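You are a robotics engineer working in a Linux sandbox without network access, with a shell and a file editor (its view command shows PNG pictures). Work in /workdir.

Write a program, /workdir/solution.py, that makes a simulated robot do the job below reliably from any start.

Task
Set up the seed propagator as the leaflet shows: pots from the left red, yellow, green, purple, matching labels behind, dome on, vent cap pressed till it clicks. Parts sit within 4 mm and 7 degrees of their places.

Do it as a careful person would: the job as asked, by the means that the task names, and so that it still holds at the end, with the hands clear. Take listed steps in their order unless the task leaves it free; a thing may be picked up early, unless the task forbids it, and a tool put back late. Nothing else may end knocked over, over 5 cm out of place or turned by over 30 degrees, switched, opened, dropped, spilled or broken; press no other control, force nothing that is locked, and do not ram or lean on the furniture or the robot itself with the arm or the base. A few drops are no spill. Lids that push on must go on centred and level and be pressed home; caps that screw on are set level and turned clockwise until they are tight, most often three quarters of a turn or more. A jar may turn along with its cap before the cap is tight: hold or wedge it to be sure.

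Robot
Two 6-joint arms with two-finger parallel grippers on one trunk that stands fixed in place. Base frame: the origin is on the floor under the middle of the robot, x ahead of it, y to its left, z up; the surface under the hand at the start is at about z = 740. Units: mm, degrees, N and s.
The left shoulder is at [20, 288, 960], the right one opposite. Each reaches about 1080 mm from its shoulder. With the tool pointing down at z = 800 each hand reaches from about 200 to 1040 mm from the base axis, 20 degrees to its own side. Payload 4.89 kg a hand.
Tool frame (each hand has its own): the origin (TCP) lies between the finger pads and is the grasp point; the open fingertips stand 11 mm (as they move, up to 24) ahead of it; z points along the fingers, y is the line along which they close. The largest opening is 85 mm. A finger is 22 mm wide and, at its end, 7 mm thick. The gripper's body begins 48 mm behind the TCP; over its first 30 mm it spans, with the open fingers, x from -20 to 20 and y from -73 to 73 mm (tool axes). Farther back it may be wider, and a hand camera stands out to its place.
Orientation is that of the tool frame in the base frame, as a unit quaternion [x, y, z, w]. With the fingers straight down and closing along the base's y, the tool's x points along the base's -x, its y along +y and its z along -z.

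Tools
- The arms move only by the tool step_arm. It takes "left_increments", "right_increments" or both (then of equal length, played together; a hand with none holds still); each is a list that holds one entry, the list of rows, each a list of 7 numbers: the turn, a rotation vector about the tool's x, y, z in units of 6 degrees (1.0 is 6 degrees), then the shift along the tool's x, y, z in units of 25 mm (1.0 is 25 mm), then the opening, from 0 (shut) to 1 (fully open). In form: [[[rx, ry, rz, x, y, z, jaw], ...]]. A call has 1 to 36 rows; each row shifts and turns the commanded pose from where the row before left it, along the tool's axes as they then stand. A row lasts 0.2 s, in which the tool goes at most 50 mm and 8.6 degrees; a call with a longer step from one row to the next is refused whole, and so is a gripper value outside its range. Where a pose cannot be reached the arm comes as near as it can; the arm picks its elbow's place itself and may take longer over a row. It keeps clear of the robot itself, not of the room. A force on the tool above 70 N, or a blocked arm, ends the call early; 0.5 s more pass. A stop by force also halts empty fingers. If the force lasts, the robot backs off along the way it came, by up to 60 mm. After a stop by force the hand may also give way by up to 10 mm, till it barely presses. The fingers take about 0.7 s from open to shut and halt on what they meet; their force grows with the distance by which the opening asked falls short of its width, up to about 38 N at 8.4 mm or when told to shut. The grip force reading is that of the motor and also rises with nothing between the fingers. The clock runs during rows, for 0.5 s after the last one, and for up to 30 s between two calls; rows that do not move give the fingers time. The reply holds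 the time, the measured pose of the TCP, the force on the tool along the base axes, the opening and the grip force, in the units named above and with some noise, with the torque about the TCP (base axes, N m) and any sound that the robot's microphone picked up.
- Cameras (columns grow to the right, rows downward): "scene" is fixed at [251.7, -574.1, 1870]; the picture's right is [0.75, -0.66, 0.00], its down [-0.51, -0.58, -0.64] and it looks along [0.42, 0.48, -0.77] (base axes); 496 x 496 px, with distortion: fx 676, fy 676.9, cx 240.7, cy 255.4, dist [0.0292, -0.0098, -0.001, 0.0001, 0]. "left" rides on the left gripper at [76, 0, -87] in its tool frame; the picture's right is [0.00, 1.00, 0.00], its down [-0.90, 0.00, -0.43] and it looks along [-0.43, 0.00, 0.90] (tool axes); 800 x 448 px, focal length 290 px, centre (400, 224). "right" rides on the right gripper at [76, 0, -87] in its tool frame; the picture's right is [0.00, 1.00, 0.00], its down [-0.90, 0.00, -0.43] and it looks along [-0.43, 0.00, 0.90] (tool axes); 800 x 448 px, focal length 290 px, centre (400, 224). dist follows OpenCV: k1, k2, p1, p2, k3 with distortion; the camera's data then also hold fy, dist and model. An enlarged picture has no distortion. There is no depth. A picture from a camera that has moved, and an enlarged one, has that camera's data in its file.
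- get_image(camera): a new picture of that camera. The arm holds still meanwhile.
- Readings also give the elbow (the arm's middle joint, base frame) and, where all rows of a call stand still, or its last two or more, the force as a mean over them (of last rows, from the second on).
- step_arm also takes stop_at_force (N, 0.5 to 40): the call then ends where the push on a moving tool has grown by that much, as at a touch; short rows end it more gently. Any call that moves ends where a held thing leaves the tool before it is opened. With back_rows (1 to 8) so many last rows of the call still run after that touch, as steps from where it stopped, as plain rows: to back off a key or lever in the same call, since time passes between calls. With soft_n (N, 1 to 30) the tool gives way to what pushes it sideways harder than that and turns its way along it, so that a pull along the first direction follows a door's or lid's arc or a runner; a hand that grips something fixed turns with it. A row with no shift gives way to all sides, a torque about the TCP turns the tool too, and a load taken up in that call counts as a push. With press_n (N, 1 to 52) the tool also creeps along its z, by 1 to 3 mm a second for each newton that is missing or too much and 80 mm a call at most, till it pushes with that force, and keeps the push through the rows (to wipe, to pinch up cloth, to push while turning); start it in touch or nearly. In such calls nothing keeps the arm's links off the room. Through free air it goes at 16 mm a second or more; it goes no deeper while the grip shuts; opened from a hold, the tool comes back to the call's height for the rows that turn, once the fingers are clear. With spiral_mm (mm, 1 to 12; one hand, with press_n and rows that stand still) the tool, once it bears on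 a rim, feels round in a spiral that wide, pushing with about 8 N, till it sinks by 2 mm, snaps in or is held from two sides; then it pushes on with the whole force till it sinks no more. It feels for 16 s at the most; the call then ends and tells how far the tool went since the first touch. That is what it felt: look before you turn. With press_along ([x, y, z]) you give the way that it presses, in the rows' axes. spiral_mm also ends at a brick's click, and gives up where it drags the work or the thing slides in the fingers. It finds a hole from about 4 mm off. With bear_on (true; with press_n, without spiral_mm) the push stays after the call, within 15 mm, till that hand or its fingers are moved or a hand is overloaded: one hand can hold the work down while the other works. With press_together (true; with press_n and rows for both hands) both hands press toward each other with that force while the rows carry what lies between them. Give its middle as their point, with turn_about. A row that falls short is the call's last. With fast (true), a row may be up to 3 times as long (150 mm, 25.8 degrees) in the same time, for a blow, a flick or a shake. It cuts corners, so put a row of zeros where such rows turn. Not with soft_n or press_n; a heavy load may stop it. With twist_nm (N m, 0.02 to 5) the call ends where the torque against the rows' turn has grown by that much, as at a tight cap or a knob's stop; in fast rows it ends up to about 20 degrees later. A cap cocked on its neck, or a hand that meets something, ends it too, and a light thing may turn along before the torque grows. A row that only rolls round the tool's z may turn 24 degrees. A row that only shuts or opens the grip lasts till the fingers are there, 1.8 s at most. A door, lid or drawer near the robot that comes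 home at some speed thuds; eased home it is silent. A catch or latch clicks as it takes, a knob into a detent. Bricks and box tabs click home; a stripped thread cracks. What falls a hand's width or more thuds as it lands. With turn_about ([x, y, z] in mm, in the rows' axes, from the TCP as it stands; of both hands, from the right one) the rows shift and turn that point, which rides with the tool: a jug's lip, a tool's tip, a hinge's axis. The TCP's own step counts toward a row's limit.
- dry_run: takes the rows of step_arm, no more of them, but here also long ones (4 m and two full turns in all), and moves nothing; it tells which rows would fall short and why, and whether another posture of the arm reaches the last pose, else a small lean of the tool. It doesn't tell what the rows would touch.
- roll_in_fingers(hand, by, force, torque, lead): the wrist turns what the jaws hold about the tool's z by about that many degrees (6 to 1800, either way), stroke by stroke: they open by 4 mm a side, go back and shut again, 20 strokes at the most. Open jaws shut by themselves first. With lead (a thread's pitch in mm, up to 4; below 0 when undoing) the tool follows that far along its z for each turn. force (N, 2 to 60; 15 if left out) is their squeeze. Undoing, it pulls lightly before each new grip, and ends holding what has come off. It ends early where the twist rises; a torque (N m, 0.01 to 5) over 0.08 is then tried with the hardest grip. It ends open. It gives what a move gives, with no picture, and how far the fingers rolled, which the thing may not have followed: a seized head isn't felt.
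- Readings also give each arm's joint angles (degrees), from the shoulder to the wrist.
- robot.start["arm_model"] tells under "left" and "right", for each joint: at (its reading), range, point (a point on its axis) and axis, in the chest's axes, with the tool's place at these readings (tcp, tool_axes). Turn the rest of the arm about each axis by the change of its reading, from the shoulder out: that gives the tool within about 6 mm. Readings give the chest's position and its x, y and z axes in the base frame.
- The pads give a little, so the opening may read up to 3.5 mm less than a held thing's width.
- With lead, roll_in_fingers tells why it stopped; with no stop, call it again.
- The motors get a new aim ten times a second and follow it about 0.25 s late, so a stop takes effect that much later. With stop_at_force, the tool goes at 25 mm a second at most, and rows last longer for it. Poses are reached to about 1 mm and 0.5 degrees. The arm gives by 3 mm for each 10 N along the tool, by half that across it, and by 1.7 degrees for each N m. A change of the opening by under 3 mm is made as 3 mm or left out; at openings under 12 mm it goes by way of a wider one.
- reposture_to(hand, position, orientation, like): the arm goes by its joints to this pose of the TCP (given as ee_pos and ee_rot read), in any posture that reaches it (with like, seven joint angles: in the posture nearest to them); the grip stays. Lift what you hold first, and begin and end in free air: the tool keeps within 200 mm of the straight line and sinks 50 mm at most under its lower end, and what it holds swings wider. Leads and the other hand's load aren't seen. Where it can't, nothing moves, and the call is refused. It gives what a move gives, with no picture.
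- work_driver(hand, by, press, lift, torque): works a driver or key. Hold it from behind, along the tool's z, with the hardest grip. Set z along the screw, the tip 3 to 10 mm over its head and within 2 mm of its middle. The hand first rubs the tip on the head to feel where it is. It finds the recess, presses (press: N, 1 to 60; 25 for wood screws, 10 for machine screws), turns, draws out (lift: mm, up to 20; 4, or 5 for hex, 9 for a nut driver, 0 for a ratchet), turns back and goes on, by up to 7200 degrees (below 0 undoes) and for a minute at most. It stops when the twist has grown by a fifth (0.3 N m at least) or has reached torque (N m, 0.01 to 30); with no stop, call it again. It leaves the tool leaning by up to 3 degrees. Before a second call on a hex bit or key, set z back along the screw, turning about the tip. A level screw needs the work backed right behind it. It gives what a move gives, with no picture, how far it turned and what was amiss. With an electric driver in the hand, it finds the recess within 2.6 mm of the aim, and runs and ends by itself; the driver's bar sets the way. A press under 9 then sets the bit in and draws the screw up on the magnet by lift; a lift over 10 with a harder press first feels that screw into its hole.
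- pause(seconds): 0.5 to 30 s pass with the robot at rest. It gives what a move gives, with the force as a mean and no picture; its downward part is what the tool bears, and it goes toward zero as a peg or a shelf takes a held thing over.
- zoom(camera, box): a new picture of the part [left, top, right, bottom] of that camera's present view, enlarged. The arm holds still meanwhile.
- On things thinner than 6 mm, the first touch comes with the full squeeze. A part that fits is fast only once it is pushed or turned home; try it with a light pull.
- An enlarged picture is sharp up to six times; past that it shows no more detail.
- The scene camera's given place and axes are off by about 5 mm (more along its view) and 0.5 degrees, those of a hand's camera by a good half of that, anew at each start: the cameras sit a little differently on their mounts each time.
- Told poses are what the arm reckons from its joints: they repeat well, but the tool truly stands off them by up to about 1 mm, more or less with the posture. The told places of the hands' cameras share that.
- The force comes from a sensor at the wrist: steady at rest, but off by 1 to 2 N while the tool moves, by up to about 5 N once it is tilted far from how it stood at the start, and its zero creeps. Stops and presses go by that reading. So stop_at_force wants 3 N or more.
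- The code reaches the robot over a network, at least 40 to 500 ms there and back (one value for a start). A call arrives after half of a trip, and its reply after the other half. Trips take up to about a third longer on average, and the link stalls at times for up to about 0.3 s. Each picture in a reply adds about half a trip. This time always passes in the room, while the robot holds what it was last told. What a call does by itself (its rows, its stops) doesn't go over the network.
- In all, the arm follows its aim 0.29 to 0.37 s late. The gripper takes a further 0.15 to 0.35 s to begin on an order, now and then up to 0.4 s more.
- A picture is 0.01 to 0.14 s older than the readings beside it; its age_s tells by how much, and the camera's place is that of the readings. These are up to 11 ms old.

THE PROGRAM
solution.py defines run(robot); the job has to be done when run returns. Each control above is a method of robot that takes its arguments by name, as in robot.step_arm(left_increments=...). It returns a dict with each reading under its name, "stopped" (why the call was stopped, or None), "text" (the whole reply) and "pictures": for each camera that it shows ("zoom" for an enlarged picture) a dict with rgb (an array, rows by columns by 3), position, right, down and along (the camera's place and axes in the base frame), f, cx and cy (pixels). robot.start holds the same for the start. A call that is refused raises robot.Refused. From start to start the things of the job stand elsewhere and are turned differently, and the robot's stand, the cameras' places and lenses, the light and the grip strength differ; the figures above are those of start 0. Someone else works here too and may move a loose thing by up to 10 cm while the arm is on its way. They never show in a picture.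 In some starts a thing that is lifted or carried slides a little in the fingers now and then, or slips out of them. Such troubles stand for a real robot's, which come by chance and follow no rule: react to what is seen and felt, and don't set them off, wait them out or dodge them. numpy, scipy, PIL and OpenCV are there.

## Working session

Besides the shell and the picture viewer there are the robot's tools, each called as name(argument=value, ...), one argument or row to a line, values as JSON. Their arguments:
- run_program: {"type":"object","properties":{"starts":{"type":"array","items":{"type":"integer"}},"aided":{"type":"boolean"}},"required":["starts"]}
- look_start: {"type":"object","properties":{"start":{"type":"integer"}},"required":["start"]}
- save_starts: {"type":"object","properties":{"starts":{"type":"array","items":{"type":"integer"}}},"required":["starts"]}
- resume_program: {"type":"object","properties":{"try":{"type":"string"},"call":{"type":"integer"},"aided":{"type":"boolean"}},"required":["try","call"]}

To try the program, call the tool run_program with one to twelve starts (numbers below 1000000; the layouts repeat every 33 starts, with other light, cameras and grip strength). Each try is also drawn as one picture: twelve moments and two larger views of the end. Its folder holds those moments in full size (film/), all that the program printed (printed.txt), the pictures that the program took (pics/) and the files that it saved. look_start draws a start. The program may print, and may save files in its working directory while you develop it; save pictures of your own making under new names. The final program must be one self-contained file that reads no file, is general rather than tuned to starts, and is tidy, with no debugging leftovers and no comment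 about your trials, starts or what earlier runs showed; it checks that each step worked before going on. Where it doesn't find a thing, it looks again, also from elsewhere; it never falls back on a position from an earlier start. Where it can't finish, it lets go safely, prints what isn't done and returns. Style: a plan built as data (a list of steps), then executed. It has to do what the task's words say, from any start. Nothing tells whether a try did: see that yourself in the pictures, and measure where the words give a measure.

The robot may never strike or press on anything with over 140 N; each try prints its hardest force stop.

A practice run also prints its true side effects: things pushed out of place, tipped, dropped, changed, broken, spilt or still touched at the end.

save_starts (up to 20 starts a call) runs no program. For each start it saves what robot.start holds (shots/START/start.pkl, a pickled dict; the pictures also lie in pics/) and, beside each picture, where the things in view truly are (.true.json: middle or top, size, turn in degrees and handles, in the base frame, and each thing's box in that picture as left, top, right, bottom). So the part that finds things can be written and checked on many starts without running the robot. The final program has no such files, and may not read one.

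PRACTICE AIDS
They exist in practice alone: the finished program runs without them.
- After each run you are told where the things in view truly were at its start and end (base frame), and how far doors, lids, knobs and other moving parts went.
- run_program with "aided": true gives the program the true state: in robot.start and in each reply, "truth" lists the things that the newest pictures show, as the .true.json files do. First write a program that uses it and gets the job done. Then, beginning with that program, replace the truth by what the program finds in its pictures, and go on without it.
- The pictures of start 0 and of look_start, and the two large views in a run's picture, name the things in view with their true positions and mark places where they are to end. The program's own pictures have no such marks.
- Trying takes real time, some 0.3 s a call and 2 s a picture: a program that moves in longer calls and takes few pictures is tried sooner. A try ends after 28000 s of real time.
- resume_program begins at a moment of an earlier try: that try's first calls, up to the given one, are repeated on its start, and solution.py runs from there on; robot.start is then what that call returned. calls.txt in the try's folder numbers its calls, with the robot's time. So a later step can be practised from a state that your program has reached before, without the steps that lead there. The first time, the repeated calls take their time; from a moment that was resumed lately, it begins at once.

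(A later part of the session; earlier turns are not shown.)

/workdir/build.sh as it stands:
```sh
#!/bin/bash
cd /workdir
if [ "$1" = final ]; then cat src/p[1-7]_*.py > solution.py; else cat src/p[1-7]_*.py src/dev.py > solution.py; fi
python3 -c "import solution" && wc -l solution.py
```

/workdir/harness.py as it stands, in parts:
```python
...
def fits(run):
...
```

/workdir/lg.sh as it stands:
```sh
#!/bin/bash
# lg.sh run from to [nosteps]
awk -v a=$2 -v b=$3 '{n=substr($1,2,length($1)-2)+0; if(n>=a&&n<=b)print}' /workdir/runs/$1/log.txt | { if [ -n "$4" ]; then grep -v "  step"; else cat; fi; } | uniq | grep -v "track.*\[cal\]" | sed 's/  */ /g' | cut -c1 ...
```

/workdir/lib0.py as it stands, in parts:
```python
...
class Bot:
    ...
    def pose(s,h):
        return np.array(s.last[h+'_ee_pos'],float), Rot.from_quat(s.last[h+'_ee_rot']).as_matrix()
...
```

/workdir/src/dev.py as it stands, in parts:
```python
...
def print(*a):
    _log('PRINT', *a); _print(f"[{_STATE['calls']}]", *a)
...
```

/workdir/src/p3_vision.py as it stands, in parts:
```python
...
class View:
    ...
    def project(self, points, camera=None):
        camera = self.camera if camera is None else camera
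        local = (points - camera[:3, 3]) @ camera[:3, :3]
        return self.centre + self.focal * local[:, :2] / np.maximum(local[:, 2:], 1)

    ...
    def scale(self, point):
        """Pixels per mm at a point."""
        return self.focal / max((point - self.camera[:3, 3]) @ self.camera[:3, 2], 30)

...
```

```bash
cd /workdir && cat src/p6_steps.py src/p7_plan.py src/dev.py; cat harness.py t_track.py
```

```text
# ---------------------------------------------------------------- the steps

def calibrate(bench, side):
    """Learns how a hand's camera sits, by looking at the plate or the pots from all round."""
    arm = bench.arms[side]
    wanted = [part for part in bench.parts.values() if part.shape in (PLATE, POT)]
    plate = bench.parts["plate"]
    missing = bench.find(wanted, [arm], lambda missing: plate not in missing or len(missing) < 3)
    marks = [plate] if plate not in missing else [part for part in wanted if part not in missing]
    if not marks:
        raise Trouble(f"the {side} camera shows neither the plate nor a pot")
    centre = np.mean([part.middle for part in marks], axis=0)
    views = []
    for yaw, lean, aside in CALIBRATION_VIEWS:
        pose = viewpoint(centre, 270, yaw, lean) @ frame((0, aside, 0))
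        if arm.reaches(pose):
            bench.travel(arm, pose, FULL_OPENING)
            views.append(arm.look(np.vstack([extent(part, 15) for part in marks])))
    for shift in (6.0, 1.0):
        sights = []
        for view, part in ((view, part) for view in views for part in marks):
            view.camera, others = view.told @ arm.mount, bench.solids(part)
            sighting = track(view, part, resting(part, shift, shift, shift / 5, shift / 8), others)
            if sighting.is_sure:
                sights.append((view, part, in_view(view, part, sighting.pose, others)[0], sighting.pose))
        if len({view for view, *_ in sights}) < 3:
            raise Trouble(f"too few views bear out the {side} camera's place")
        mount, poses, misfit = fit_mount(sights, marks)
        arm.mount = mount
        for part, pose in poses.items():
            part.pose = pose
    if misfit > 1.0:
        arm.mount = np.eye(4)
        raise Trouble(f"the views of the {side} camera disagree")
    arm.is_calibrated = True


def survey(bench):
    """Finds every part that isn't known yet, the large ones first."""
    unknown = [part for part in bench.parts.values() if part.pose is None]
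    missing = bench.find(sorted(unknown, key=lambda part: -part.shape.radius), bench.arms.values())
    if missing:
        raise Trouble("not found: " + ", ".join(part.name for part in missing))


@dataclass
class Route:
    """Which arm takes a part, how it grasps it, and how the part is turned on its seat."""
    arm: Arm
    grasp: np.ndarray
    turn: float


def grasp_pose(grip, yaw, lean):
    """The tool's pose in a part's frame, with the pads as far down the part as they may go."""
    sine = np.sin(np.radians(lean))
    aside = np.clip(0.5 * (grip.high - grip.low) * sine, -8, 8)
    crossing = (0, 0, grip.low + (11 - abs(aside)) * abs(sine))
    return pointing(crossing, yaw, lean) @ frame((-aside, 0, -fingertip(grip.width)))


def plan_route(bench, part):
    """Picks the grasp that is in reach at both ends, leans least and leaves the fingers most room."""
    shape, solids = part.shape, bench.solids(part)
    top = max(carry(m.pose, (0, 0, m.shape.height))[2] for m in bench.known() if m.is_seated)
    level = max(top, part.pose[2, 3] + 55) + 20

    def cost(arm, pose, grasp, play):
        tool = pose @ grasp
        if not (arm.reaches(tool) and arm.reaches(raised(tool, level - pose[2, 3]))):
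            return np.inf
        room = clearance(carry(tool, hand_surface(shape.grip.width + play)), solids)
        return 4 * max(5 - room, 0) + 100 * (room < 0.5) + abs(arm.posture(tool)[1]) / 30

    options = []
    yaws = (-90, 90) if shape.symmetry else range(-180, 180, 10)
    for arm in bench.arms.values():
        for lean in range(0, 41, 5):
            grasps = {yaw: grasp_pose(shape.grip, yaw, lean) for yaw in yaws}
            picks = {yaw: cost(arm, part.pose, grasps[yaw], PICK_PLAY) for yaw in yaws}
            puts = {yaw: cost(arm, part.place, grasps[yaw], PUT_PLAY) for yaw in yaws}
            options += [(picks[a] + puts[b] + lean / 2, Route(arm, grasps[a], b - a))
                        for a in yaws for b in yaws if a == b or shape not in (PLATE, LABEL)]
    total, route = min(options, key=lambda option: option[0])
    if total > 200:
        raise Trouble(f"neither hand can take the {part.name} to its place")
    return route


def offset(part, pose):
    """How far the part's middle is from where it would be at that pose, and by what angle."""
    shift = norm(part.middle - carry(pose, (0, 0, part.shape.height / 2)))
    turn = wrap(heading(inv(pose) @ part.pose), part.shape.symmetry) if part.shape.symmetry else 0
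    return shift, np.hypot(turn, slant(part.pose, pose))


def pick(bench, part):
    """Takes the part and lifts it off."""
    grip = part.shape.grip
    for _ in range(5):
        route = plan_route(bench, part)
        arm, expected = route.arm, part.pose
        bench.travel(arm, raised(part.pose @ route.grasp, part.shape.height - grip.low + 22), grip.width + PICK_PLAY)
        view = arm.look(extent(part, 25))
        if not (bench.confirm(view, part) or bench.spot(arm, view, part)):
            bench.find_again(arm, part)
        elif max(offset(part, expected)) < 5:
            break
    else:
        raise Trouble(f"the {part.name} doesn't stay put")
    arm.move(raised(part.pose @ route.grasp, part.shape.height - grip.low + 8))
    if arm.feel(part.pose @ route.grasp, pace=3):
        raise Trouble(f"the fingers met something on the way down to the {part.name}")
    expected = part.pose
    if not bench.confirm(arm.look(extent(part, 10)), part, 1.5) or offset(part, expected)[0] > 4:
        raise Trouble(f"the {part.name} isn't between the fingers")
    arm.take(part)
    if part.shape.stand is not None and abs(part.pose[2, 3] - TABLE - BOARD) < 5:
        bench.stands.append((part.pose, part.shape.stand))
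    bench.route, part.is_seated = route, False
    arm.move(raised(arm.pose, 18), pace=8)


def put(bench, part, route):
    """Lines the held part up over its seat by sight, sets it down by touch and lets go."""
    arm, shape = route.arm, part.shape

    def over_seat(height):
        return raised(part.place @ frame(yaw=route.turn), height) @ inv(arm.hold)

    def misalignment():
        edges = carry(arm.hold, shape.edges[:, :3])
        return norm((carry(arm.pose, edges) - carry(over_seat(shape.entry + 6), edges))[:, :2], axis=1).max()

    bench.travel(arm, over_seat(shape.entry + 25))
    for count in range(8):
        view = arm.look(np.vstack([extent(part, 10), around(part.place[:3, 3], 75)]))
        if not bench.follow_load(arm, view):
            raise Trouble(f"the {part.name} doesn't show in the fingers")
        if not bench.follow_trough(view):
            bench.find_again(arm, bench.trough)
            bench.travel(arm, over_seat(shape.entry + 25))
            continue
        if part.parent is not bench.trough:
            bench.confirm(view, part.parent, 0.7)
        if count > 0 and misalignment() < 0.6 + 0.15 * count:
            break
        arm.move(over_seat(shape.entry + 6), pace=10)
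    else:
        raise Trouble(f"the {part.name} can't be lined up")
    arm.feel(over_seat(-4))
    gap = part.pose[2, 3] - part.place[2, 3]
    print("gap", part.name, round(gap, 1))
    if gap > 6:
        raise Trouble(f"the {part.name} stuck {gap:.0f} mm above its seat")
    arm.release(shape.grip.width + PUT_PLAY)
    arm.move(raised(arm.pose, shape.height - shape.grip.low + 25), pace=10)


def check_seated(bench, arm, part):
    view = arm.look(np.vstack([extent(part, 10), around(part.place[:3, 3], 75)]))
    bench.follow_trough(view)
    sighting = track(view, part, resting(part, 1.5, 3, 1.5, 2 if part.shape.radius < 50 else 0.7), bench.solids(part))
    if not sighting.is_sure:
        raise Trouble(f"the {part.name} doesn't show in its place")
    part.pose = sighting.pose
    shift, angle = offset(part, part.place)
    print("seat", part.name, (inv(part.parent.pose) @ part.pose)[:3, 3].round(1), round(angle, 1))
    if shift > 8 or angle > 6:
        raise Trouble(f"the {part.name} sits {shift:.0f} mm and {angle:.0f} degrees off its place")
    part.is_seated = True


def seat(bench, name):
    part = bench.parts[name]
    if bench.route is None or bench.route.arm.load is not part:
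        if part.is_astray:
            bench.find_again(bench.nearest_arm(part), part)
        if part.parent is bench.trough:
            bench.measure_trough(plan_route(bench, part).arm)
        bench.route = None
        pick(bench, part)
    put(bench, part, bench.route)
    check_seated(bench, bench.route.arm, part)


def press_home(bench, name):
    """Presses on the middle of a part with shut fingers until it clicks."""
    part = bench.parts[name]

    def over_top(arm, lean, height):
        top = carry(part.pose, (0, 0, part.shape.height + height))
        yaw = np.degrees(np.arctan2(*(top - arm.shoulder)[1::-1]))
        return pointing(top, yaw, lean) @ frame((0, 0, -fingertip(0)))

    arm, lean = next((arm, lean) for lean in range(0, 41, 3) for arm in bench.arms.values()
                     if arm.reaches(over_top(arm, lean, 30)))
    bench.travel(arm, over_top(arm, lean, 30), 0.0)
    bench.confirm(arm.look(extent(part, 25)), part)
    arm.move(over_top(arm, lean, 8))
    arm.feel(over_top(arm, lean, -3), force=4, pace=1)
    for force in (20, 32, 45):
        if arm.press(force):
            break
    arm.move(raised(arm.pose, 45), pace=10)
    check_seated(bench, arm, part)


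def back_off(bench):
    """Frees the hands from whatever they touch, and keeps what they hold."""
    for arm in bench.arms.values():
        if arm.load is None and arm.jaws < arm.opening + PUT_PLAY < FULL_OPENING:
            arm.set_jaws(arm.opening + PUT_PLAY)
        if bench.room(arm, [arm.pose]) < 15:
            arm.move(raised(arm.pose, 20 if arm.load else 40), pace=8)


def clear_hands(bench):
    for arm in bench.arms.values():
        bench.park(arm)


PICK_PLAY, PUT_PLAY = 12, 6    # how much wider than a part the jaws open to take it and to leave it


# ---------------------------------------------------------------- the plan

PLAN = [
    ("calibrate the left camera", calibrate, "left"),
    ("calibrate the right camera", calibrate, "right"),
    ("find all parts", survey),
    ("set the plate into the trough", seat, "plate"),
    *((f"set the {colour} pot in", seat, f"{colour} pot") for colour in ROW),
    *((f"stick the {colour} label in", seat, f"{colour} label") for colour in ROW),
    ("put the dome on", seat, "dome"),
    ("set the vent cap on", seat, "cap"),
    ("press the vent cap home", press_home, "cap"),
    ("take the hands away", clear_hands),
]


ATTEMPTS = 6


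def carry_out(bench, title, action, *arguments):
    """Tries a step until it has worked; tells whether it has."""
    for attempt in range(ATTEMPTS):
        try:
            if attempt:
                back_off(bench)
            action(bench, *arguments)
            return True
        except (Trouble, bench.refusal) as trouble:
            print(f"Trying to {title}: {trouble}.")
    return False


def run(robot):
    bench = Bench(robot)
    for index, step in enumerate(PLAN):
        if not carry_out(bench, *step):
            print("Not done:", "; ".join(title for title, *_ in PLAN[index:]))
            return


# ======== development wrapper (not part of the final program)
import json as _json, pickle as _pickle, time as _time, os as _os, traceback as _tb
_LOG = []; _FITS = []
_STATE = dict(truth={}, n=0, calls=0)
_NAMES = {"trough": "stoneware trough", "plate": "pot plate", "dome": "clear dome", "cap": "vent cap", "propagator": "stoneware trough",
          "red label": "tomato label", "yellow label": "pepper label", "green label": "basil label", "purple label": "eggplant label",
          **{f"{c} pot": f"{c} seedling pot" for c in ROW}}
def _log(*a):
    _LOG.append(f"[{_STATE['calls']}] " + " ".join(str(x) for x in a))
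class _Spy:
    def __init__(s, robot):
        s._r = robot; s.start = robot.start; s.Refused = robot.Refused; s.rec = [("start", None, robot.start)]
    def __getattr__(s, name):
        def call(**kw):
            _STATE['calls'] += 1
            r = getattr(s._r, name)(**kw)
            if 'truth' in r:
                _STATE['truth'] = {t['name']: t for t in r['truth']}
            q = {k: v for k, v in r.items() if k not in ('pictures',)}
            q['pictures'] = {c: {**p, 'rgb': cv2.imencode('.png', p['rgb'])[1]} for c, p in r.get('pictures', {}).items()}
            s.rec.append((name, kw, q))
            if name == 'step_arm':
                h = 'left' if 'left_increments' in kw else 'right'
                o = {k: v for k, v in kw.items() if 'incr' not in k}
                extra = [l for l in r['text'].split('\n') if not l.startswith(('left_', 'right_', 'clock', 'chest', 'stopped', 'left joints', 'right joints'))]
                _log('  step', h, len(kw[h + '_increments'][0]), o or '', r[h + '_ee_pos'], 'F', r[h + '_wrist_force'], 'w', r[h + '_width'], 't', r['clock'], (r['stopped'] or '').replace('the force on the tool changed by as much as was asked; the commanded pose now lies on the row', 'TOUCH').split('TOUCH')[0] + ('TOUCH' if 'as was asked' in (r['stopped'] or '') else ''), extra or '')
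            return r
        return call
def _err(part, pose):
    t = _STATE['truth'].get(_NAMES.get(part.name))
    if not t or 'centre' not in t: return ''
    e = carry(pose, (0, 0, part.shape.height / 2)) - t['centre']
    dy = wrap(heading(pose) - t['yaw'], part.shape.symmetry) if part.shape.symmetry else 0
    return f"ERR {e.round(1)} {dy:.1f} tilt {slant(pose):.1f}/{t.get('tilt')}"
_depth = [0]
def _wrapfit(f, kind):
    def g(view, part, arg, others, *more):
        _depth[0] += 1
        try: s = f(view, part, arg, others, *more)
        finally: _depth[0] -= 1
        if _depth[0] == 0:
            _log(kind, part.name + ('[cal]' if kind == 'track' and view._call != _STATE['calls'] or _STATE.get('cal') == _STATE['calls'] else ''), 'OK' if s.is_sure else 'no', f"h{s.share:.2f} s{s.support:.2f} c{s.colour:.2f} m{s.merit:.2f}", s.pose[:3, 3].round(1), f"{heading(s.pose):.1f} t{slant(s.pose):.1f}", _err(part, s.pose))
            _FITS.append(dict(call=view._call, kind=kind, name=part.name, held=part.is_held, pose=part.pose, arg=(arg.pivot, arg.spread) if kind == 'track' else arg, more=more,
                              others=[(p, tuple(vars(o).values())) for p, o in others], blinds=[(p, tuple(vars(o).values())) for p, o in view.blinds],
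                              mount=inv(view.told) @ view.camera, got=s.pose, sure=s.is_sure, truth=_STATE['truth'].get(_NAMES.get(part.name)),
                              edges=part.shape.edges if part.name == 'propagator' else None))
            if s.share and (kind == 'track' or s.is_sure):
                if not hasattr(view, '_im'):
                    view._im = np.ascontiguousarray(view._rgb[:, :, ::-1])
                e, _ = in_view(view, part, s.pose, others)
                for u in view.project(carry(s.pose, e[:, :3])):
                    cv2.circle(view._im, tuple((u * 16).astype(int).tolist()), 14, (255, 0, 255) if s.is_sure else (0, 0, 255), -1, cv2.LINE_AA, 4)
                cv2.imwrite(f"ov{view._call:03d}.jpg", view._im)
        return s
    return g
track = _wrapfit(track, 'track'); search = _wrapfit(search, 'search')
_vi = View.__init__
def _vinit(s, picture, mount, blinds):
    _vi(s, picture, mount, blinds); s._rgb = np.array(picture['rgb']); s._call = _STATE['calls']
    cv2.imwrite(f"ov{s._call:03d}.jpg", s._rgb[:, :, ::-1])
View.__init__ = _vinit
_fm = fit_mount
def fit_mount(sights, parts):
    m, p, e = _fm(sights, parts); _STATE['cal'] = _STATE['calls']
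    _log('mount', m[:3, 3].round(2), turn_between(np.eye(4), m).round(2), 'misfit', round(e, 2), len(sights), [(q.name, _err(q, v)) for q, v in p.items()])
    return m, p, e
_pr = plan_route
def plan_route(bench, part):
    r = _pr(bench, part); t = part.pose @ r.grasp
    _log('route', part.name, r.arm.side, 'lean', round(180 - slant(t)), 'yaw', round(heading(t @ DOWN)), 'turn', r.turn)
    return r
_print = print
def print(*a):
    _log('PRINT', *a); _print(f"[{_STATE['calls']}]", *a)
_run = run
def run(robot):
    spy = _Spy(robot); t0 = _time.process_time()
    try:
        _run(spy)
    except Exception:
        _print(_tb.format_exc()[-900:])
    finally:
        _print('calls', _STATE['calls'], 'cpu', round(_time.process_time() - t0))
        open('log.txt', 'w').write('\n'.join(_LOG) + '\n')
        _pickle.dump((spy.rec, _FITS), open('rec.pkl', 'wb'))
import sys,glob,time,pickle,numpy as np,cv2
exec(''.join(open(f).read() for f in sorted(glob.glob('/workdir/src/p[1-7]_*.py'))))
def fits(run):
    rec,F=pickle.load(open(f'/workdir/runs/{run}/rec.pkl','rb')); P=parts_list(); cache={}
    for f in F:
        def view(f=f):
            if cache.get('c')!=f['call']:
                d=dict(rec[f['call']][2]['pictures']['zoom']); d['rgb']=cv2.imdecode(d['rgb'],1)
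                cache['v']=View(d,f['mount'],[(p,Solid(*o)) for p,o in f['blinds']]); cache['c']=f['call']; cache['v'].rgb=d['rgb']
            cache['v'].camera=cache['v'].told@f['mount']
            return cache['v']
        part=Part('propagator',replace(TROUGH,edges=f['edges'],solids=[],skin=None)) if f['name']=='propagator' else P[f['name']]
        yield f,view,replace(part,pose=f['pose'],is_held=f.get('held',False)),[(p,Solid(*o)) for p,o in f['others']]
def overlay(v,part,pose,others,col=(255,0,255),im=None):
    im=np.ascontiguousarray(v.rgb[:,:,::-1]) if im is None else im
    for u in v.project(carry(pose,in_view(v,part,pose,others)[0][:,:3])): cv2.circle(im,tuple((u*16).astype(int).tolist()),14,col,-1,cv2.LINE_AA,4)
    return im
from harness import *
import collections
rng=np.random.default_rng(1); R=collections.defaultdict(list); t0=time.time(); n=0
for run in sys.argv[1:]:
    last=None
    for f,view,part,others in fits(run):
        if f['kind']!='track' or not f['sure'] or (f['call'],f['name'])==last: continue
        if f['name'].endswith('pot') and f['call']<36 and rng.random()<.7: continue
        last=(f['call'],f['name']); v=view()
        part.pose=f['got']; ref=polish(v,part,np.zeros(6),resting(part,1,1,1),others)
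        if ref.support<.8: continue
        for k in range(2):
            part.pose=ref.pose; fr=resting(part,4,2,2) if f['name']!='propagator' else resting(part,2,1,.5,.1)
            part.pose=fr.moved(ref.pose,rng.normal(size=6)*.8); fr=resting(part,4,2,2) if f['name']!='propagator' else resting(part,2,1,.5,.1)
            s=track(v,part,fr,others); n+=1; E=in_view(v,part,ref.pose,others)[0][:,:3]
            e=norm(carry(s.pose,E)-carry(ref.pose,E),axis=1).mean()
            R[f['name'].split()[-1]].append((e,s.is_sure,s.support))
for k,v in R.items():
    v=np.array(v); bad=v[:,0]>1.2
    print(k,len(v),'bad',bad.sum(),'bad&sure',(bad&(v[:,1]>0)).sum(),'med',np.median(v[:,0]).round(2),[(round(a,1),round(c,2)) for a,b,c in v[bad][:6].tolist()])
print((time.time()-t0)/n)
```

```bash
cd /workdir && ./build.sh
```

```text
1313 solution.py
```

run_program(
  starts=[31],
  aided=true,
)

```text
start 31: the program ran to its end; ended at 954 s after 431 calls; force stops 0; side effects: none; picture: runs/013_start31/film.png
truly, at the start (base frame, mm): stoneware trough middle [802.0, 140.0, 766.0], turned -90.0 degrees; pot plate middle [817.0, 376.0, 769.0], turned 0.0 degrees; clear dome middle [817.0, 504.0, 798.0], turned 0.0 degrees; red seedling pot middle [792.0, -163.0, 778.0], turned -90.0 degrees; tomato label middle [857.0, -77.0, 773.0], turned -90.0 degrees; yellow seedling pot middle [705.0, -77.0, 778.0], turned -90.0 degrees; pepper label middle [899.0, -163.0, 773.0], turned -90.0 degrees; green seedling pot middle [792.0, -77.0, 778.0], turned -90.0 degrees; basil label middle [857.0, -163.0, 773.0], turned -90.0 degrees; purple seedling pot middle [705.0, -163.0, 778.0], turned -90.0 degrees; eggplant label middle [899.0, -77.0, 773.0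], turned -90.0 degrees; vent cap middle [945.0, -120.0, 760.0], turned -90.0 degrees; seedling board middle [817.0, -120.0, 753.0], turned -90.0 degrees
truly, at the end (base frame, mm): stoneware trough middle [802.0, 140.0, 766.0], turned -90.0 degrees; pot plate middle [802.0, 139.0, 795.0], turned -90.0 degrees; clear dome middle [802.0, 139.0, 828.0], turned -90.0 degrees; red seedling pot middle [792.0, 250.0, 775.0], turned -110.0 degrees; tomato label middle [833.0, 251.0, 800.0], turned -90.0 degrees; yellow seedling pot middle [792.0, 184.0, 775.0], turned -100.0 degrees; pepper label middle [833.0, 184.0, 800.0], turned -90.0 degrees; green seedling pot middle [792.0, 94.0, 775.0], turned -20.0 degrees; basil label middle [833.0, 94.0, 800.0], turned -89.0 degrees; purple seedling pot middle [793.0, 28.0, 775.0], turned -50.0 degrees; seedling board middle [817.0, -120.0, 753.0], turned -90.0 degrees; yellow t-shirt middle [987.0, -335.0, 746.0], its own corners (two of the hem, then the upper outer ends) [[821.0, -459.0, 742.0], [1153.0, -459.0, 742.0], [1055.0, -356.0, 745.0], [918.0, -351.0, 745.0]], the middle of its top edge [987.0, -435.0, 746.0], 51% lying open
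[56] gap plate 0.1
[59] seat plate [ 0.6  1.  38. ] 0.0
[72] gap red pot -0.1
[75] seat red pot [-110.5   -9.3  -29.1] 0.1
[89] gap yellow pot 0.2
[92] seat yellow pot [-44.8 -10.  -28.8] 0.2
[106] gap green pot 0.2
[109] seat green pot [ 45.1  -9.7 -29.1] 0.3
[123] gap purple pot -0.3
[126] seat purple pot [110.8  -9.1 -29.3] 0.4
[140] gap red label -3.6
[143] seat red label [-111.3   31.4    0.5] 0.5
[161] gap yellow label -3.7
[164] seat yellow label [-45.3  30.9   1.2] 0.5
[179] gap green label -2.7
[182] seat green label [45.4 31.1  0.8] 0.6
[195] gap purple label -2.6
[198] seat purple label [111.4  31.8   0. ] 0.9
[218] gap dome 1.2
[221] seat dome [0.7 0.2 5.1] 0.3
[237] gap cap -1.1
[240] Trying to set the vent cap on: the cap doesn't show in its place.
[279] Trying to set the vent cap on: the cap is nowhere to be seen.
[317] Trying to set the vent cap on: the cap is nowhere to be seen.
[355] Trying to set the vent cap on: the cap is nowhere to be seen.
[393] Trying to set the vent cap on: the cap is nowhere to be seen.
[431] Trying to set the vent cap on: the cap is nowhere to be seen.
[431] Not done: set the vent cap on; press the vent cap home; take the hands away
calls 431 cpu 185
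```

View /workdir/runs/013_start31/film.png

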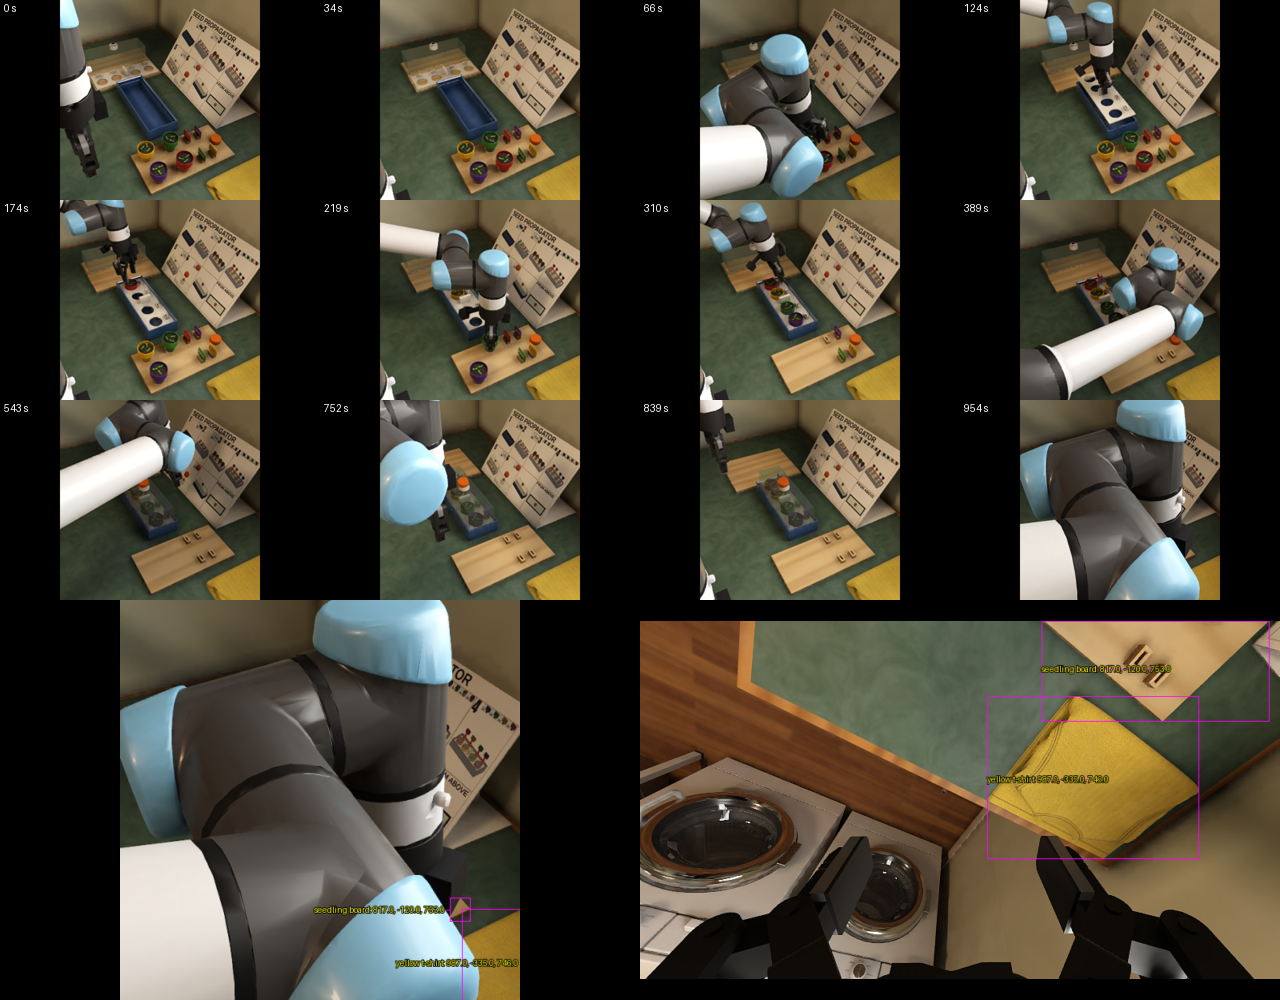

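```bash
cd /workdir && ./lg.sh 013_start31 199 243
```

```text
[199] step right 16 [452.3, -352.1, 999.8] F [0.3, 0.5, 0.0] w 85.1 t 412.4 
[200] step left 16 [815.7, 504.0, 887.3] F [0.0, 0.5, 0.5] w 50.5 t 416.5 
[201] track dome OK h1.00 s0.89 c1.00 m0.69 [815.5 502.8 753.4] -179.9 t0.2 ERR [-1.4 -1.3 1.9] 0.1 tilt 0.2/0
[202] step left 1 [816.1, 502.9, 877.2] F [-0.7, 0.5, 0.6] w 50.5 t 418.1 
[203] step left 11 {'stop_at_force': 6.0} [816.2, 502.9, 845.7] F [0.9, 0.7, 1.3] w 50.5 t 421.1 
[204] track dome OK h0.96 s0.87 c1.00 m0.69 [815.3 503. 752.7] -179.9 t0.3 ERR [-1.4 -1. 1.2] 0.1 tilt 0.3/0
[205] step left 1 [816.2, 502.9, 845.8] F [0.0, 1.3, 2.9] w 38.0 t 423.2 
[206] step left 6 [815.7, 502.9, 863.1] F [0.5, 0.7, -1.7] w 38.0 t 425.2 
[207] step left 7 [815.5, 503.1, 935.3] F [0.1, 0.1, -1.2] w 38.0 t 428.3 
[208] step left 17 [802.7, 139.3, 911.7] F [-0.4, 1.2, -0.5] w 38.0 t 432.5 
[209] track dome OK h0.96 s0.73 c1.00 m0.63 [803.1 137.1 816.9] 90.3 t1.2 ERR [-1.4 -1.1 1.4] 0.3 tilt 1.2/1
[209] track dome OK h0.96 s0.92 c1.00 m0.64 [803.2 137.4 816. ] 90.3 t0.8 ERR [-1. -1. 0.5] 0.3 tilt 0.8/1
[209] track propagator OK h0.65 s0.72 c1.00 m0.51 [800.5 139.2 740.9] -89.7 t0.3 ERR [-1.6 -0.7 0.9] 0.3 tilt 0.3/0
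[209] track plate OK h0.35 s0.62 c1.00 m0.49 [801.1 138.4 778.7] -89.7 t0.1 ERR [-0.9 -0.6 0.7] 0.3 tilt 0.1/0
[210] step left 5 [801.8, 138.6, 894.3] F [0.0, 1.1, -0.6] w 38.0 t 435.5 
[211] track dome OK h0.93 s0.89 c1.00 m0.66 [802.1 137.2 798.3] 89.7 t0.6 ERR [-1. -1.4 0.8] -0.3 tilt 0.6/0
[211] track propagator OK h0.53 s0.79 c1.00 m0.52 [800.9 139.3 740.7] -89.7 t0.3 ERR [-1.2 -0.7 0.7] 0.3 tilt 0.3/0
[211] track plate OK h0.34 s0.68 c1.00 m0.47 [801.5 138.5 778.5] -89.8 t0.2 ERR [-0.4 -0.5 0.5] 0.2 tilt 0.2/0
[212] step left 1 [801.4, 140.1, 894.8] F [-0.1, 0.6, -0.6] w 38.0 t 437.7 
[213] track dome OK h0.89 s0.88 c1.00 m0.67 [800.7 139.6 798.9] 90.3 t0.4 ERR [-1. -0.5 1.4] 0.3 tilt 0.4/0
[213] track propagator OK h0.57 s0.74 c1.00 m0.50 [800.5 139.3 740.9] -89.7 t0.3 ERR [-1.6 -0.7 0.9] 0.3 tilt 0.3/0
[213] track plate OK h0.34 s0.70 c1.00 m0.48 [801.3 138.6 778. ] -89.7 t0.3 ERR [-0.7 -0.5 -0. ] 0.3 tilt 0.3/0
[214] step left 1 [801.8, 137.9, 893.9] F [-0.2, 0.3, -0.3] w 38.0 t 439.8 
[215] track dome OK h0.89 s0.90 c1.00 m0.68 [801.4 138.1 797.9] 90.3 t0.5 ERR [-1.5 -0.4 0.4] 0.3 tilt 0.5/1
[215] track dome OK h0.89 s0.88 c1.00 m0.68 [801.4 138.1 797.9] 90.3 t0.5 ERR [-1.5 -0.4 0.4] 0.3 tilt 0.5/1
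[215] track propagator OK h0.56 s0.74 c1.00 m0.50 [800.5 139.1 740.6] -89.7 t0.3 ERR [-1.6 -0.8 0.6] 0.3 tilt 0.3/0
[215] track plate OK h0.34 s0.61 c1.00 m0.43 [801.3 138.6 777.5] -89.7 t0.3 ERR [-0.8 -0.5 -0.5] 0.3 tilt 0.3/0
[216] step left 1 [801.1, 139.1, 893.5] F [0.0, 0.2, -1.0] w 38.0 t 441.9 
[217] track dome OK h0.91 s0.88 c1.00 m0.67 [801.6 139.2 797.4] 90.3 t0.5 ERR [-0.7 -1.1 0.9] 0.3 tilt 0.5/1
[217] track dome OK h0.91 s0.87 c1.00 m0.67 [801.6 139.2 797.4] 90.3 t0.4 ERR [-0.7 -1.1 0.9] 0.3 tilt 0.4/1
[217] track propagator OK h0.56 s0.75 c1.00 m0.51 [800.5 139.2 740.7] -89.7 t0.3 ERR [-1.6 -0.8 0.7] 0.3 tilt 0.3/0
[217] track plate OK h0.34 s0.60 c1.00 m0.44 [801.4 138.7 777.5] -89.7 t0.4 ERR [-0.7 -0.4 -0.5] 0.3 tilt 0.4/0
[218] step left 10 {'stop_at_force': 6.0} [800.7, 138.8, 878.8] F [0.1, 0.8, -0.2] w 38.0 t 445.8 stopped in row 10 (left hand): TOUCH 
[218] PRINT gap dome 1.2
[219] step left 1 [800.7, 138.7, 878.7] F [0.2, 0.6, 0.3] w 44.6 t 447.2 
[220] step left 8 [800.9, 138.5, 925.4] F [0.4, 0.5, -0.4] w 44.6 t 449.6 
[221] track propagator OK h0.58 s0.74 c1.00 m0.52 [800.5 139.1 740.8] -89.8 t0.3 ERR [-1.6 -0.9 0.8] 0.2 tilt 0.3/0
[221] track dome OK h0.82 s0.85 c1.00 m0.67 [801.6 137.9 782.6] 90.3 t0.4 ERR [-0.7 -1.1 1.1] 0.3 tilt 0.4/0
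[221] PRINT seat dome [0.7 0.2 5.1] 0.3
[221] route cap right lean 10 yaw 20 turn -80
[222] step left 13 [448.9, 349.3, 999.5] F [0.1, 0.3, 0.4] w 85.1 t 455.3 
[223] step right 16 [942.8, -122.9, 812.5] F [-0.3, 0.7, 0.2] w 50.5 t 459.4 
[224] track cap OK h1.00 s0.66 c0.95 m0.56 [ 946.9 -120.8 751.6] 0.0 t0.1 ERR [ 1.9 -0.8 -0.4] 0.0 tilt 0.1/0
[225] step right 1 [944.6, -121.7, 799.1] F [-0.1, 1.0, 1.0] w 50.5 t 461.0 
[226] step right 8 {'stop_at_force': 6.0} [943.3, -121.8, 778.1] F [-0.1, 1.1, 0.6] w 50.5 t 463.4 
[227] track cap OK h1.00 s0.68 c0.78 m0.49 [ 947. -121.1 752.1] 0.0 t0.1 ERR [ 2. -1.2 0.1] 0.0 tilt 0.1/0
[228] step right 1 [944.2, -121.9, 778.4] F [-0.3, 1.1, 0.8] w 38.0 t 466.1 
[229] step right 6 [944.0, -121.9, 795.2] F [0.1, 1.0, -0.3] w 38.0 t 468.1 
[230] step right 6 [944.1, -121.9, 851.4] F [0.0, 1.5, -0.1] w 38.0 t 470.5 
[231] step right 14 [798.0, 136.2, 926.8] F [0.1, 0.7, -0.1] w 38.0 t 474.1 
[232] track cap no h1.00 s0.49 c0.88 m0.61 [801.5 136.9 900.7] 10.2 t1.4 ERR [1.6 0.1 0.7] 0.0 tilt 1.4/1
[232] track cap OK h1.00 s0.60 c0.80 m0.65 [803.2 138.3 899.1] 10.2 t1.2 ERR [ 3.3 1.4 -0.9] 0.0 tilt 1.2/1
[232] track propagator OK h0.41 s0.79 c1.00 m0.54 [803. 139.7 740.7] -89.7 t0.2 ERR [ 0.9 -0.2 0.7] 0.3 tilt 0.2/0
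[232] track dome OK h0.55 s0.76 c1.00 m0.56 [804. 138.1 782.8] 90.4 t0.4 ERR [ 1.7 -0.8 1.3] 0.4 tilt 0.4/0
[233] step right 5 [798.1, 136.1, 909.6] F [0.3, 1.1, 0.3] w 38.0 t 477.0 
[234] track cap OK h1.00 s0.63 c0.78 m0.59 [804.6 139. 881.7] 10.6 t0.9 ERR [ 4.4 1.9 -1.3] 0.0 tilt 0.9/2
[234] track cap OK h1.00 s0.78 c0.81 m0.57 [805.7 139.6 880.7] 10.6 t1.7 ERR [ 5.5 2.5 -2.3] 0.0 tilt 1.7/2
[234] track propagator OK h0.42 s0.80 c1.00 m0.53 [802.7 139.9 740.9] -89.7 t0.2 ERR [ 0.6 -0.1 0.9] 0.3 tilt 0.2/0
[234] track dome OK h0.37 s0.71 c1.00 m0.50 [803.8 138.6 783.1] 91.6 t0.4 ERR [ 1.5 -0.5 1.6] 1.6 tilt 0.4/0
[235] step right 1 [795.5, 134.6, 910.2] F [0.2, 1.0, 0.2] w 38.0 t 479.0 
[236] track cap OK h1.00 s0.80 c0.89 m0.59 [802.9 137.8 881.2] 11.4 t0.8 ERR [ 5.8 1.8 -2.8] 0.0 tilt 0.8/1
[236] track cap OK h1.00 s0.77 c0.89 m0.59 [802.9 137.8 881.2] 11.4 t0.8 ERR [ 5.8 1.8 -2.8] 0.0 tilt 0.8/1
[236] track propagator OK h0.38 s0.79 c1.00 m0.53 [803. 139.6 740.9] -89.7 t0.2 ERR [ 0.9 -0.3 0.9] 0.3 tilt 0.2/0
[236] track dome OK h0.36 s0.71 c1.00 m0.51 [804.1 138.2 783.2] 91.5 t0.4 ERR [ 1.7 -0.9 1.7] 1.5 tilt 0.4/0
[237] step right 8 {'stop_at_force': 6.0} [796.5, 135.1, 897.2] F [-0.3, 0.3, 3.8] w 37.6 t 482.3 
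[237] PRINT gap cap -1.1
[238] step right 1 [796.3, 135.0, 894.4] F [-0.1, 1.1, 0.7] w 43.6 t 483.7 
[239] step right 7 [796.2, 135.0, 933.0] F [0.1, 1.5, 0.0] w 43.6 t 485.9 
[240] track propagator OK h0.42 s0.78 c1.00 m0.55 [802.9 140. 740.7] -89.7 t0.2 ERR [0.8 0. 0.7] 0.3 tilt 0.2/0
[240] track cap no h1.00 s0.45 c1.00 m0.55 [800.8 136.6 871.5] 11.3 t1.6 ERR [ 2.6 0.5 -0.5] 0.0 tilt 1.6/14
[240] PRINT Trying to set the vent cap on: the cap doesn't show in its place.
[241] step right 1 [796.2, 135.0, 933.0] F [-0.1, 1.3, -0.1] w 49.5 t 488.1 
[241] route cap left lean 0 yaw -9 turn -80
[242] step right 17 [450.7, -350.2, 999.3] F [0.2, 0.9, 0.0] w 85.1 t 494.4 
[243] step left 13 [804.4, 139.0, 929.3] F [-0.4, 1.4, 0.9] w 50.5 t 497.8 
```

```bash
cd /workdir && cat tmp/mont.py; cd runs/013_start31 && python3 ../../tmp/mont.py /workdir/tmp/m.png 2 0 ov224.jpg ov227.jpg ov232.jpg ov236.jpg ov240.jpg ov244.jpg
```

```text
import sys,cv2,numpy as np
# mont.py out cols rot files...
out,cols,rot=sys.argv[1],int(sys.argv[2]),int(sys.argv[3])
ims=[cv2.imread(f) for f in sys.argv[4:]]
if rot: ims=[i[::-1,::-1] for i in ims]
h=max(i.shape[0] for i in ims); w=max(i.shape[1] for i in ims)
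ims=[cv2.copyMakeBorder(np.ascontiguousarray(i),0,h-i.shape[0],0,w-i.shape[1],0) for i in ims]
while len(ims)%cols: ims.append(np.zeros_like(ims[0]))
cv2.imwrite(out,np.vstack([np.hstack(ims[i:i+cols]) for i in range(0,len(ims),cols)]))
```

View /workdir/tmp/m.png

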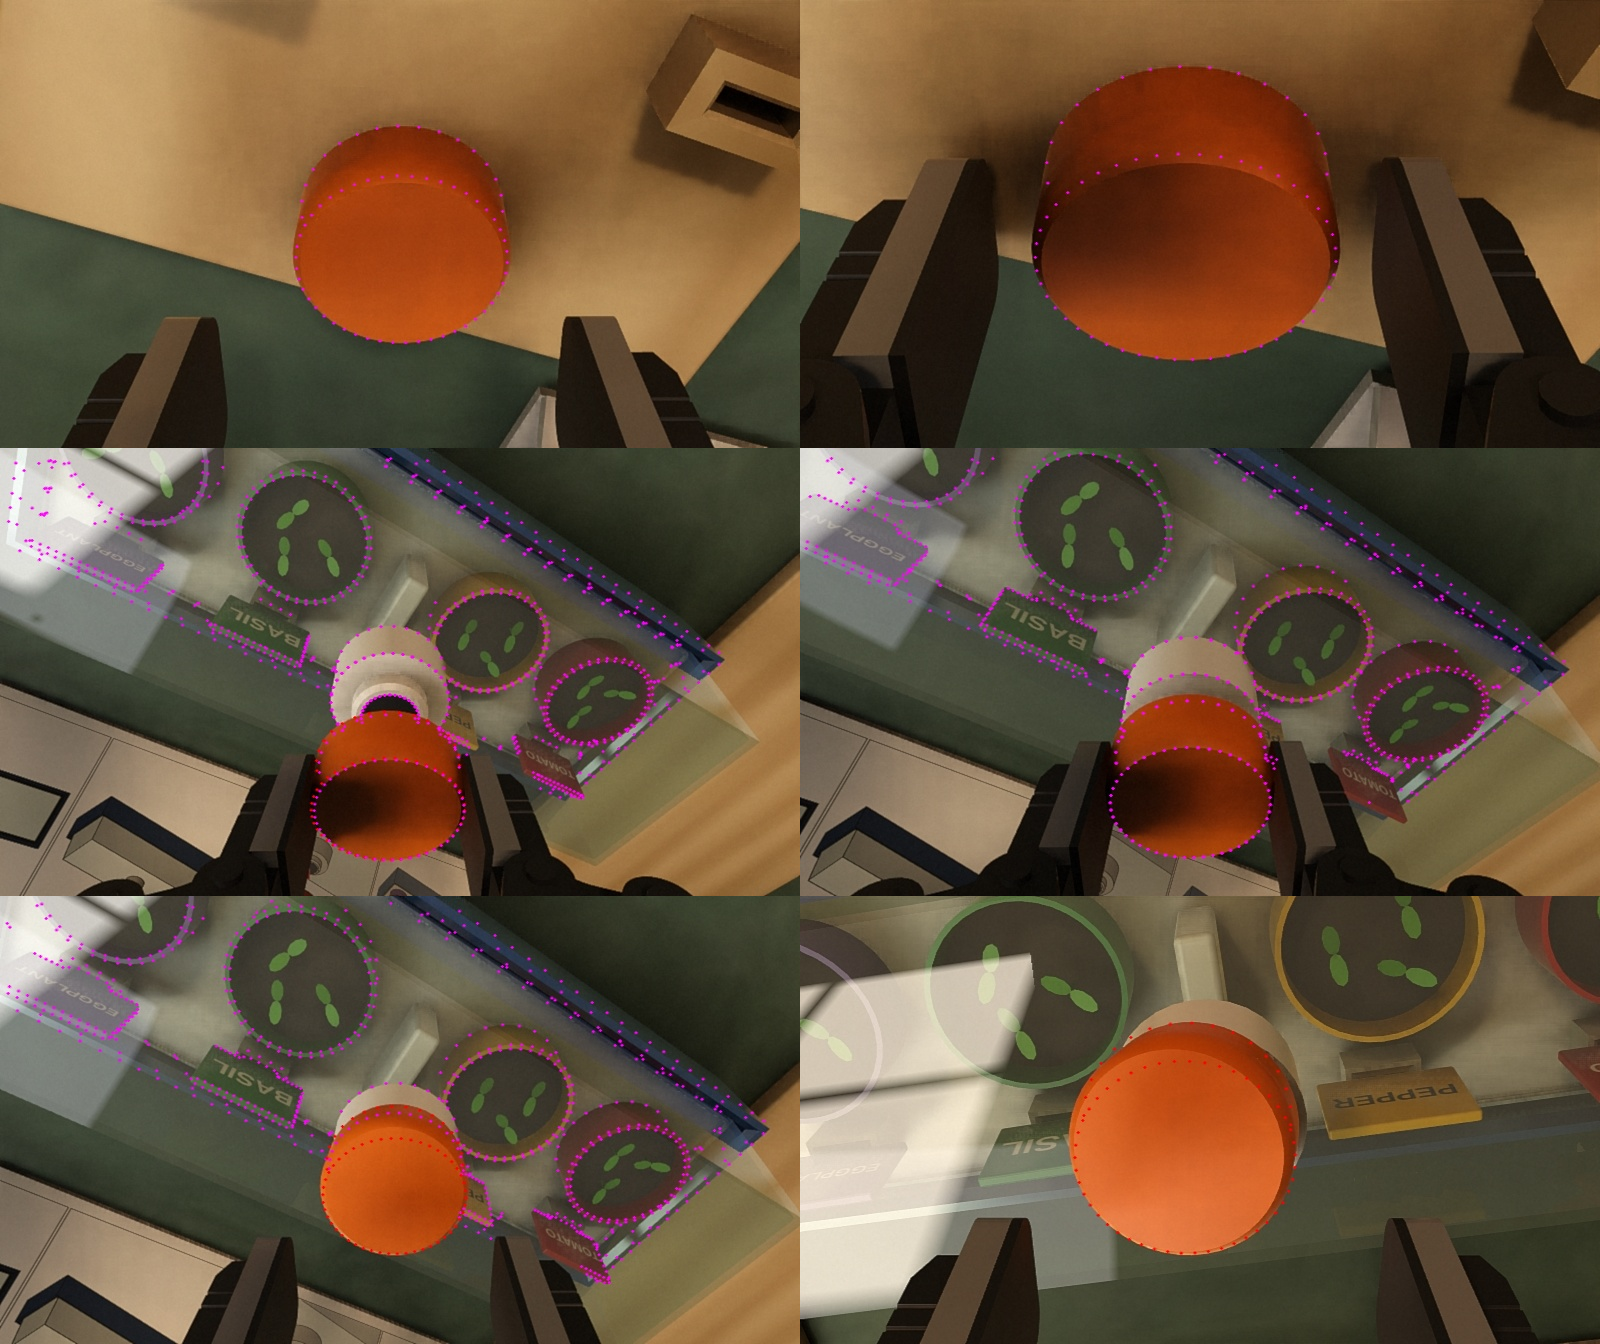

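```bash
cd /workdir && cat > tmp/capm.py <<'E'
import sys; sys.path.insert(0,'/workdir')
from harness import *
for f,view,part,others in fits('013_start31'):
    if f['call'] in (224,227) and f['name']=='cap':
        v=view(); pose=f['got']; print(f['call'],pose[:3,3].round(2),v.scale(pose[:3,3]))
        eye=v.camera[:3,3]-pose[:3,3]; a0=np.arctan2(eye[1],eye[0])
        for z,r0 in ((16,17.5),(14.5,19),(0,19)):
            out=[]
            for da in range(0,360,30):
                a=a0+np.radians(da); rs=np.arange(r0-2.5,r0+2.5,.05)
                pts=pose[:3,3]+np.c_[rs*np.cos(a),rs*np.sin(a),z+0*rs]
                px=v.project(pts).astype(np.float32)
                pr=cv2.remap(v.smooth,px[None,:,0],px[None,:,1],cv2.INTER_LINEAR)[0]
                g=norm(pr[4:]-pr[:-4],axis=1); r=rs[2:-2]
                pk=[i for i in range(1,len(g)-1) if g[i]>g[i-1] and g[i]>=g[i+1] and g[i]>4]
                out.append((da,[round(r[i],1) for i in sorted(pk,key=lambda i:-g[i])[:2]]))
            print(z,out)
        cv2.imwrite(f'/workdir/tmp/cap{f["call"]}.png',cv2.resize(np.clip(v.rgb[40:400,200:600,::-1].astype(float)*1.6,0,255).astype(np.uint8),None,fx=2,fy=2,interpolation=cv2.INTER_CUBIC))
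E
python3 tmp/capm.py | sed 's/np.float64//g'; python3 tmp/mont.py tmp/m.png 2 1 tmp/cap224.png tmp/cap227.png
```

```text
224 [ 946.91 -120.77  751.59] 5.278284727454021
16 [(0, [(17.3)]), (30, []), (60, []), (90, [(18.8), (17.7)]), (120, [(18.3)]), (150, [(18.1)]), (180, [(18.1), (18.9)]), (210, [(18.0)]), (240, [(18.0)]), (270, [(17.7), (18.8)]), (300, [(17.5), (19.3)]), (330, [(17.8)])]
14.5 [(0, []), (30, [(21.2)]), (60, [(19.9)]), (90, [(19.1), (17.9)]), (120, [(19.1)]), (150, [(19.3)]), (180, [(19.5)]), (210, [(19.3)]), (240, [(18.8)]), (270, [(17.9), (19.0)]), (300, [(20.3), (19.9)]), (330, [(21.0), (17.4)])]
0 [(0, [(19.0)]), (30, [(19.0)]), (60, [(19.0), (19.7)]), (90, [(19.4)]), (120, []), (150, []), (180, []), (210, []), (240, []), (270, [(19.7), (19.3)]), (300, [(19.0), (19.1)]), (330, [(19.0)])]
227 [ 946.99 -121.14  752.1 ] 7.356317483736456
16 [(0, [(17.4)]), (30, [(17.4)]), (60, [(17.4), (18.2)]), (90, [(18.6), (17.7)]), (120, [(17.8)]), (150, [(17.9), (17.8)]), (180, [(17.9)]), (210, [(18.0)]), (240, [(17.7)]), (270, [(18.6), (17.6)]), (300, [(17.5), (19.3)]), (330, [(17.4), (18.2)])]
14.5 [(0, []), (30, []), (60, [(20.0), (16.9)]), (90, [(19.0), (17.9)]), (120, [(19.0)]), (150, [(19.7), (19.6)]), (180, [(19.9)]), (210, [(19.7)]), (240, [(18.9)]), (270, [(19.0), (17.9)]), (300, [(20.1), (19.4)]), (330, [(21.2), (20.0)])]
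0 [(0, [(19.0)]), (30, [(19.0), (19.7)]), (60, [(19.2), (21.0)]), (90, [(19.6), (19.2)]), (120, []), (150, []), (180, []), (210, []), (240, []), (270, [(19.6), (19.1)]), (300, [(19.1)]), (330, [(19.0), (20.0)])]
```

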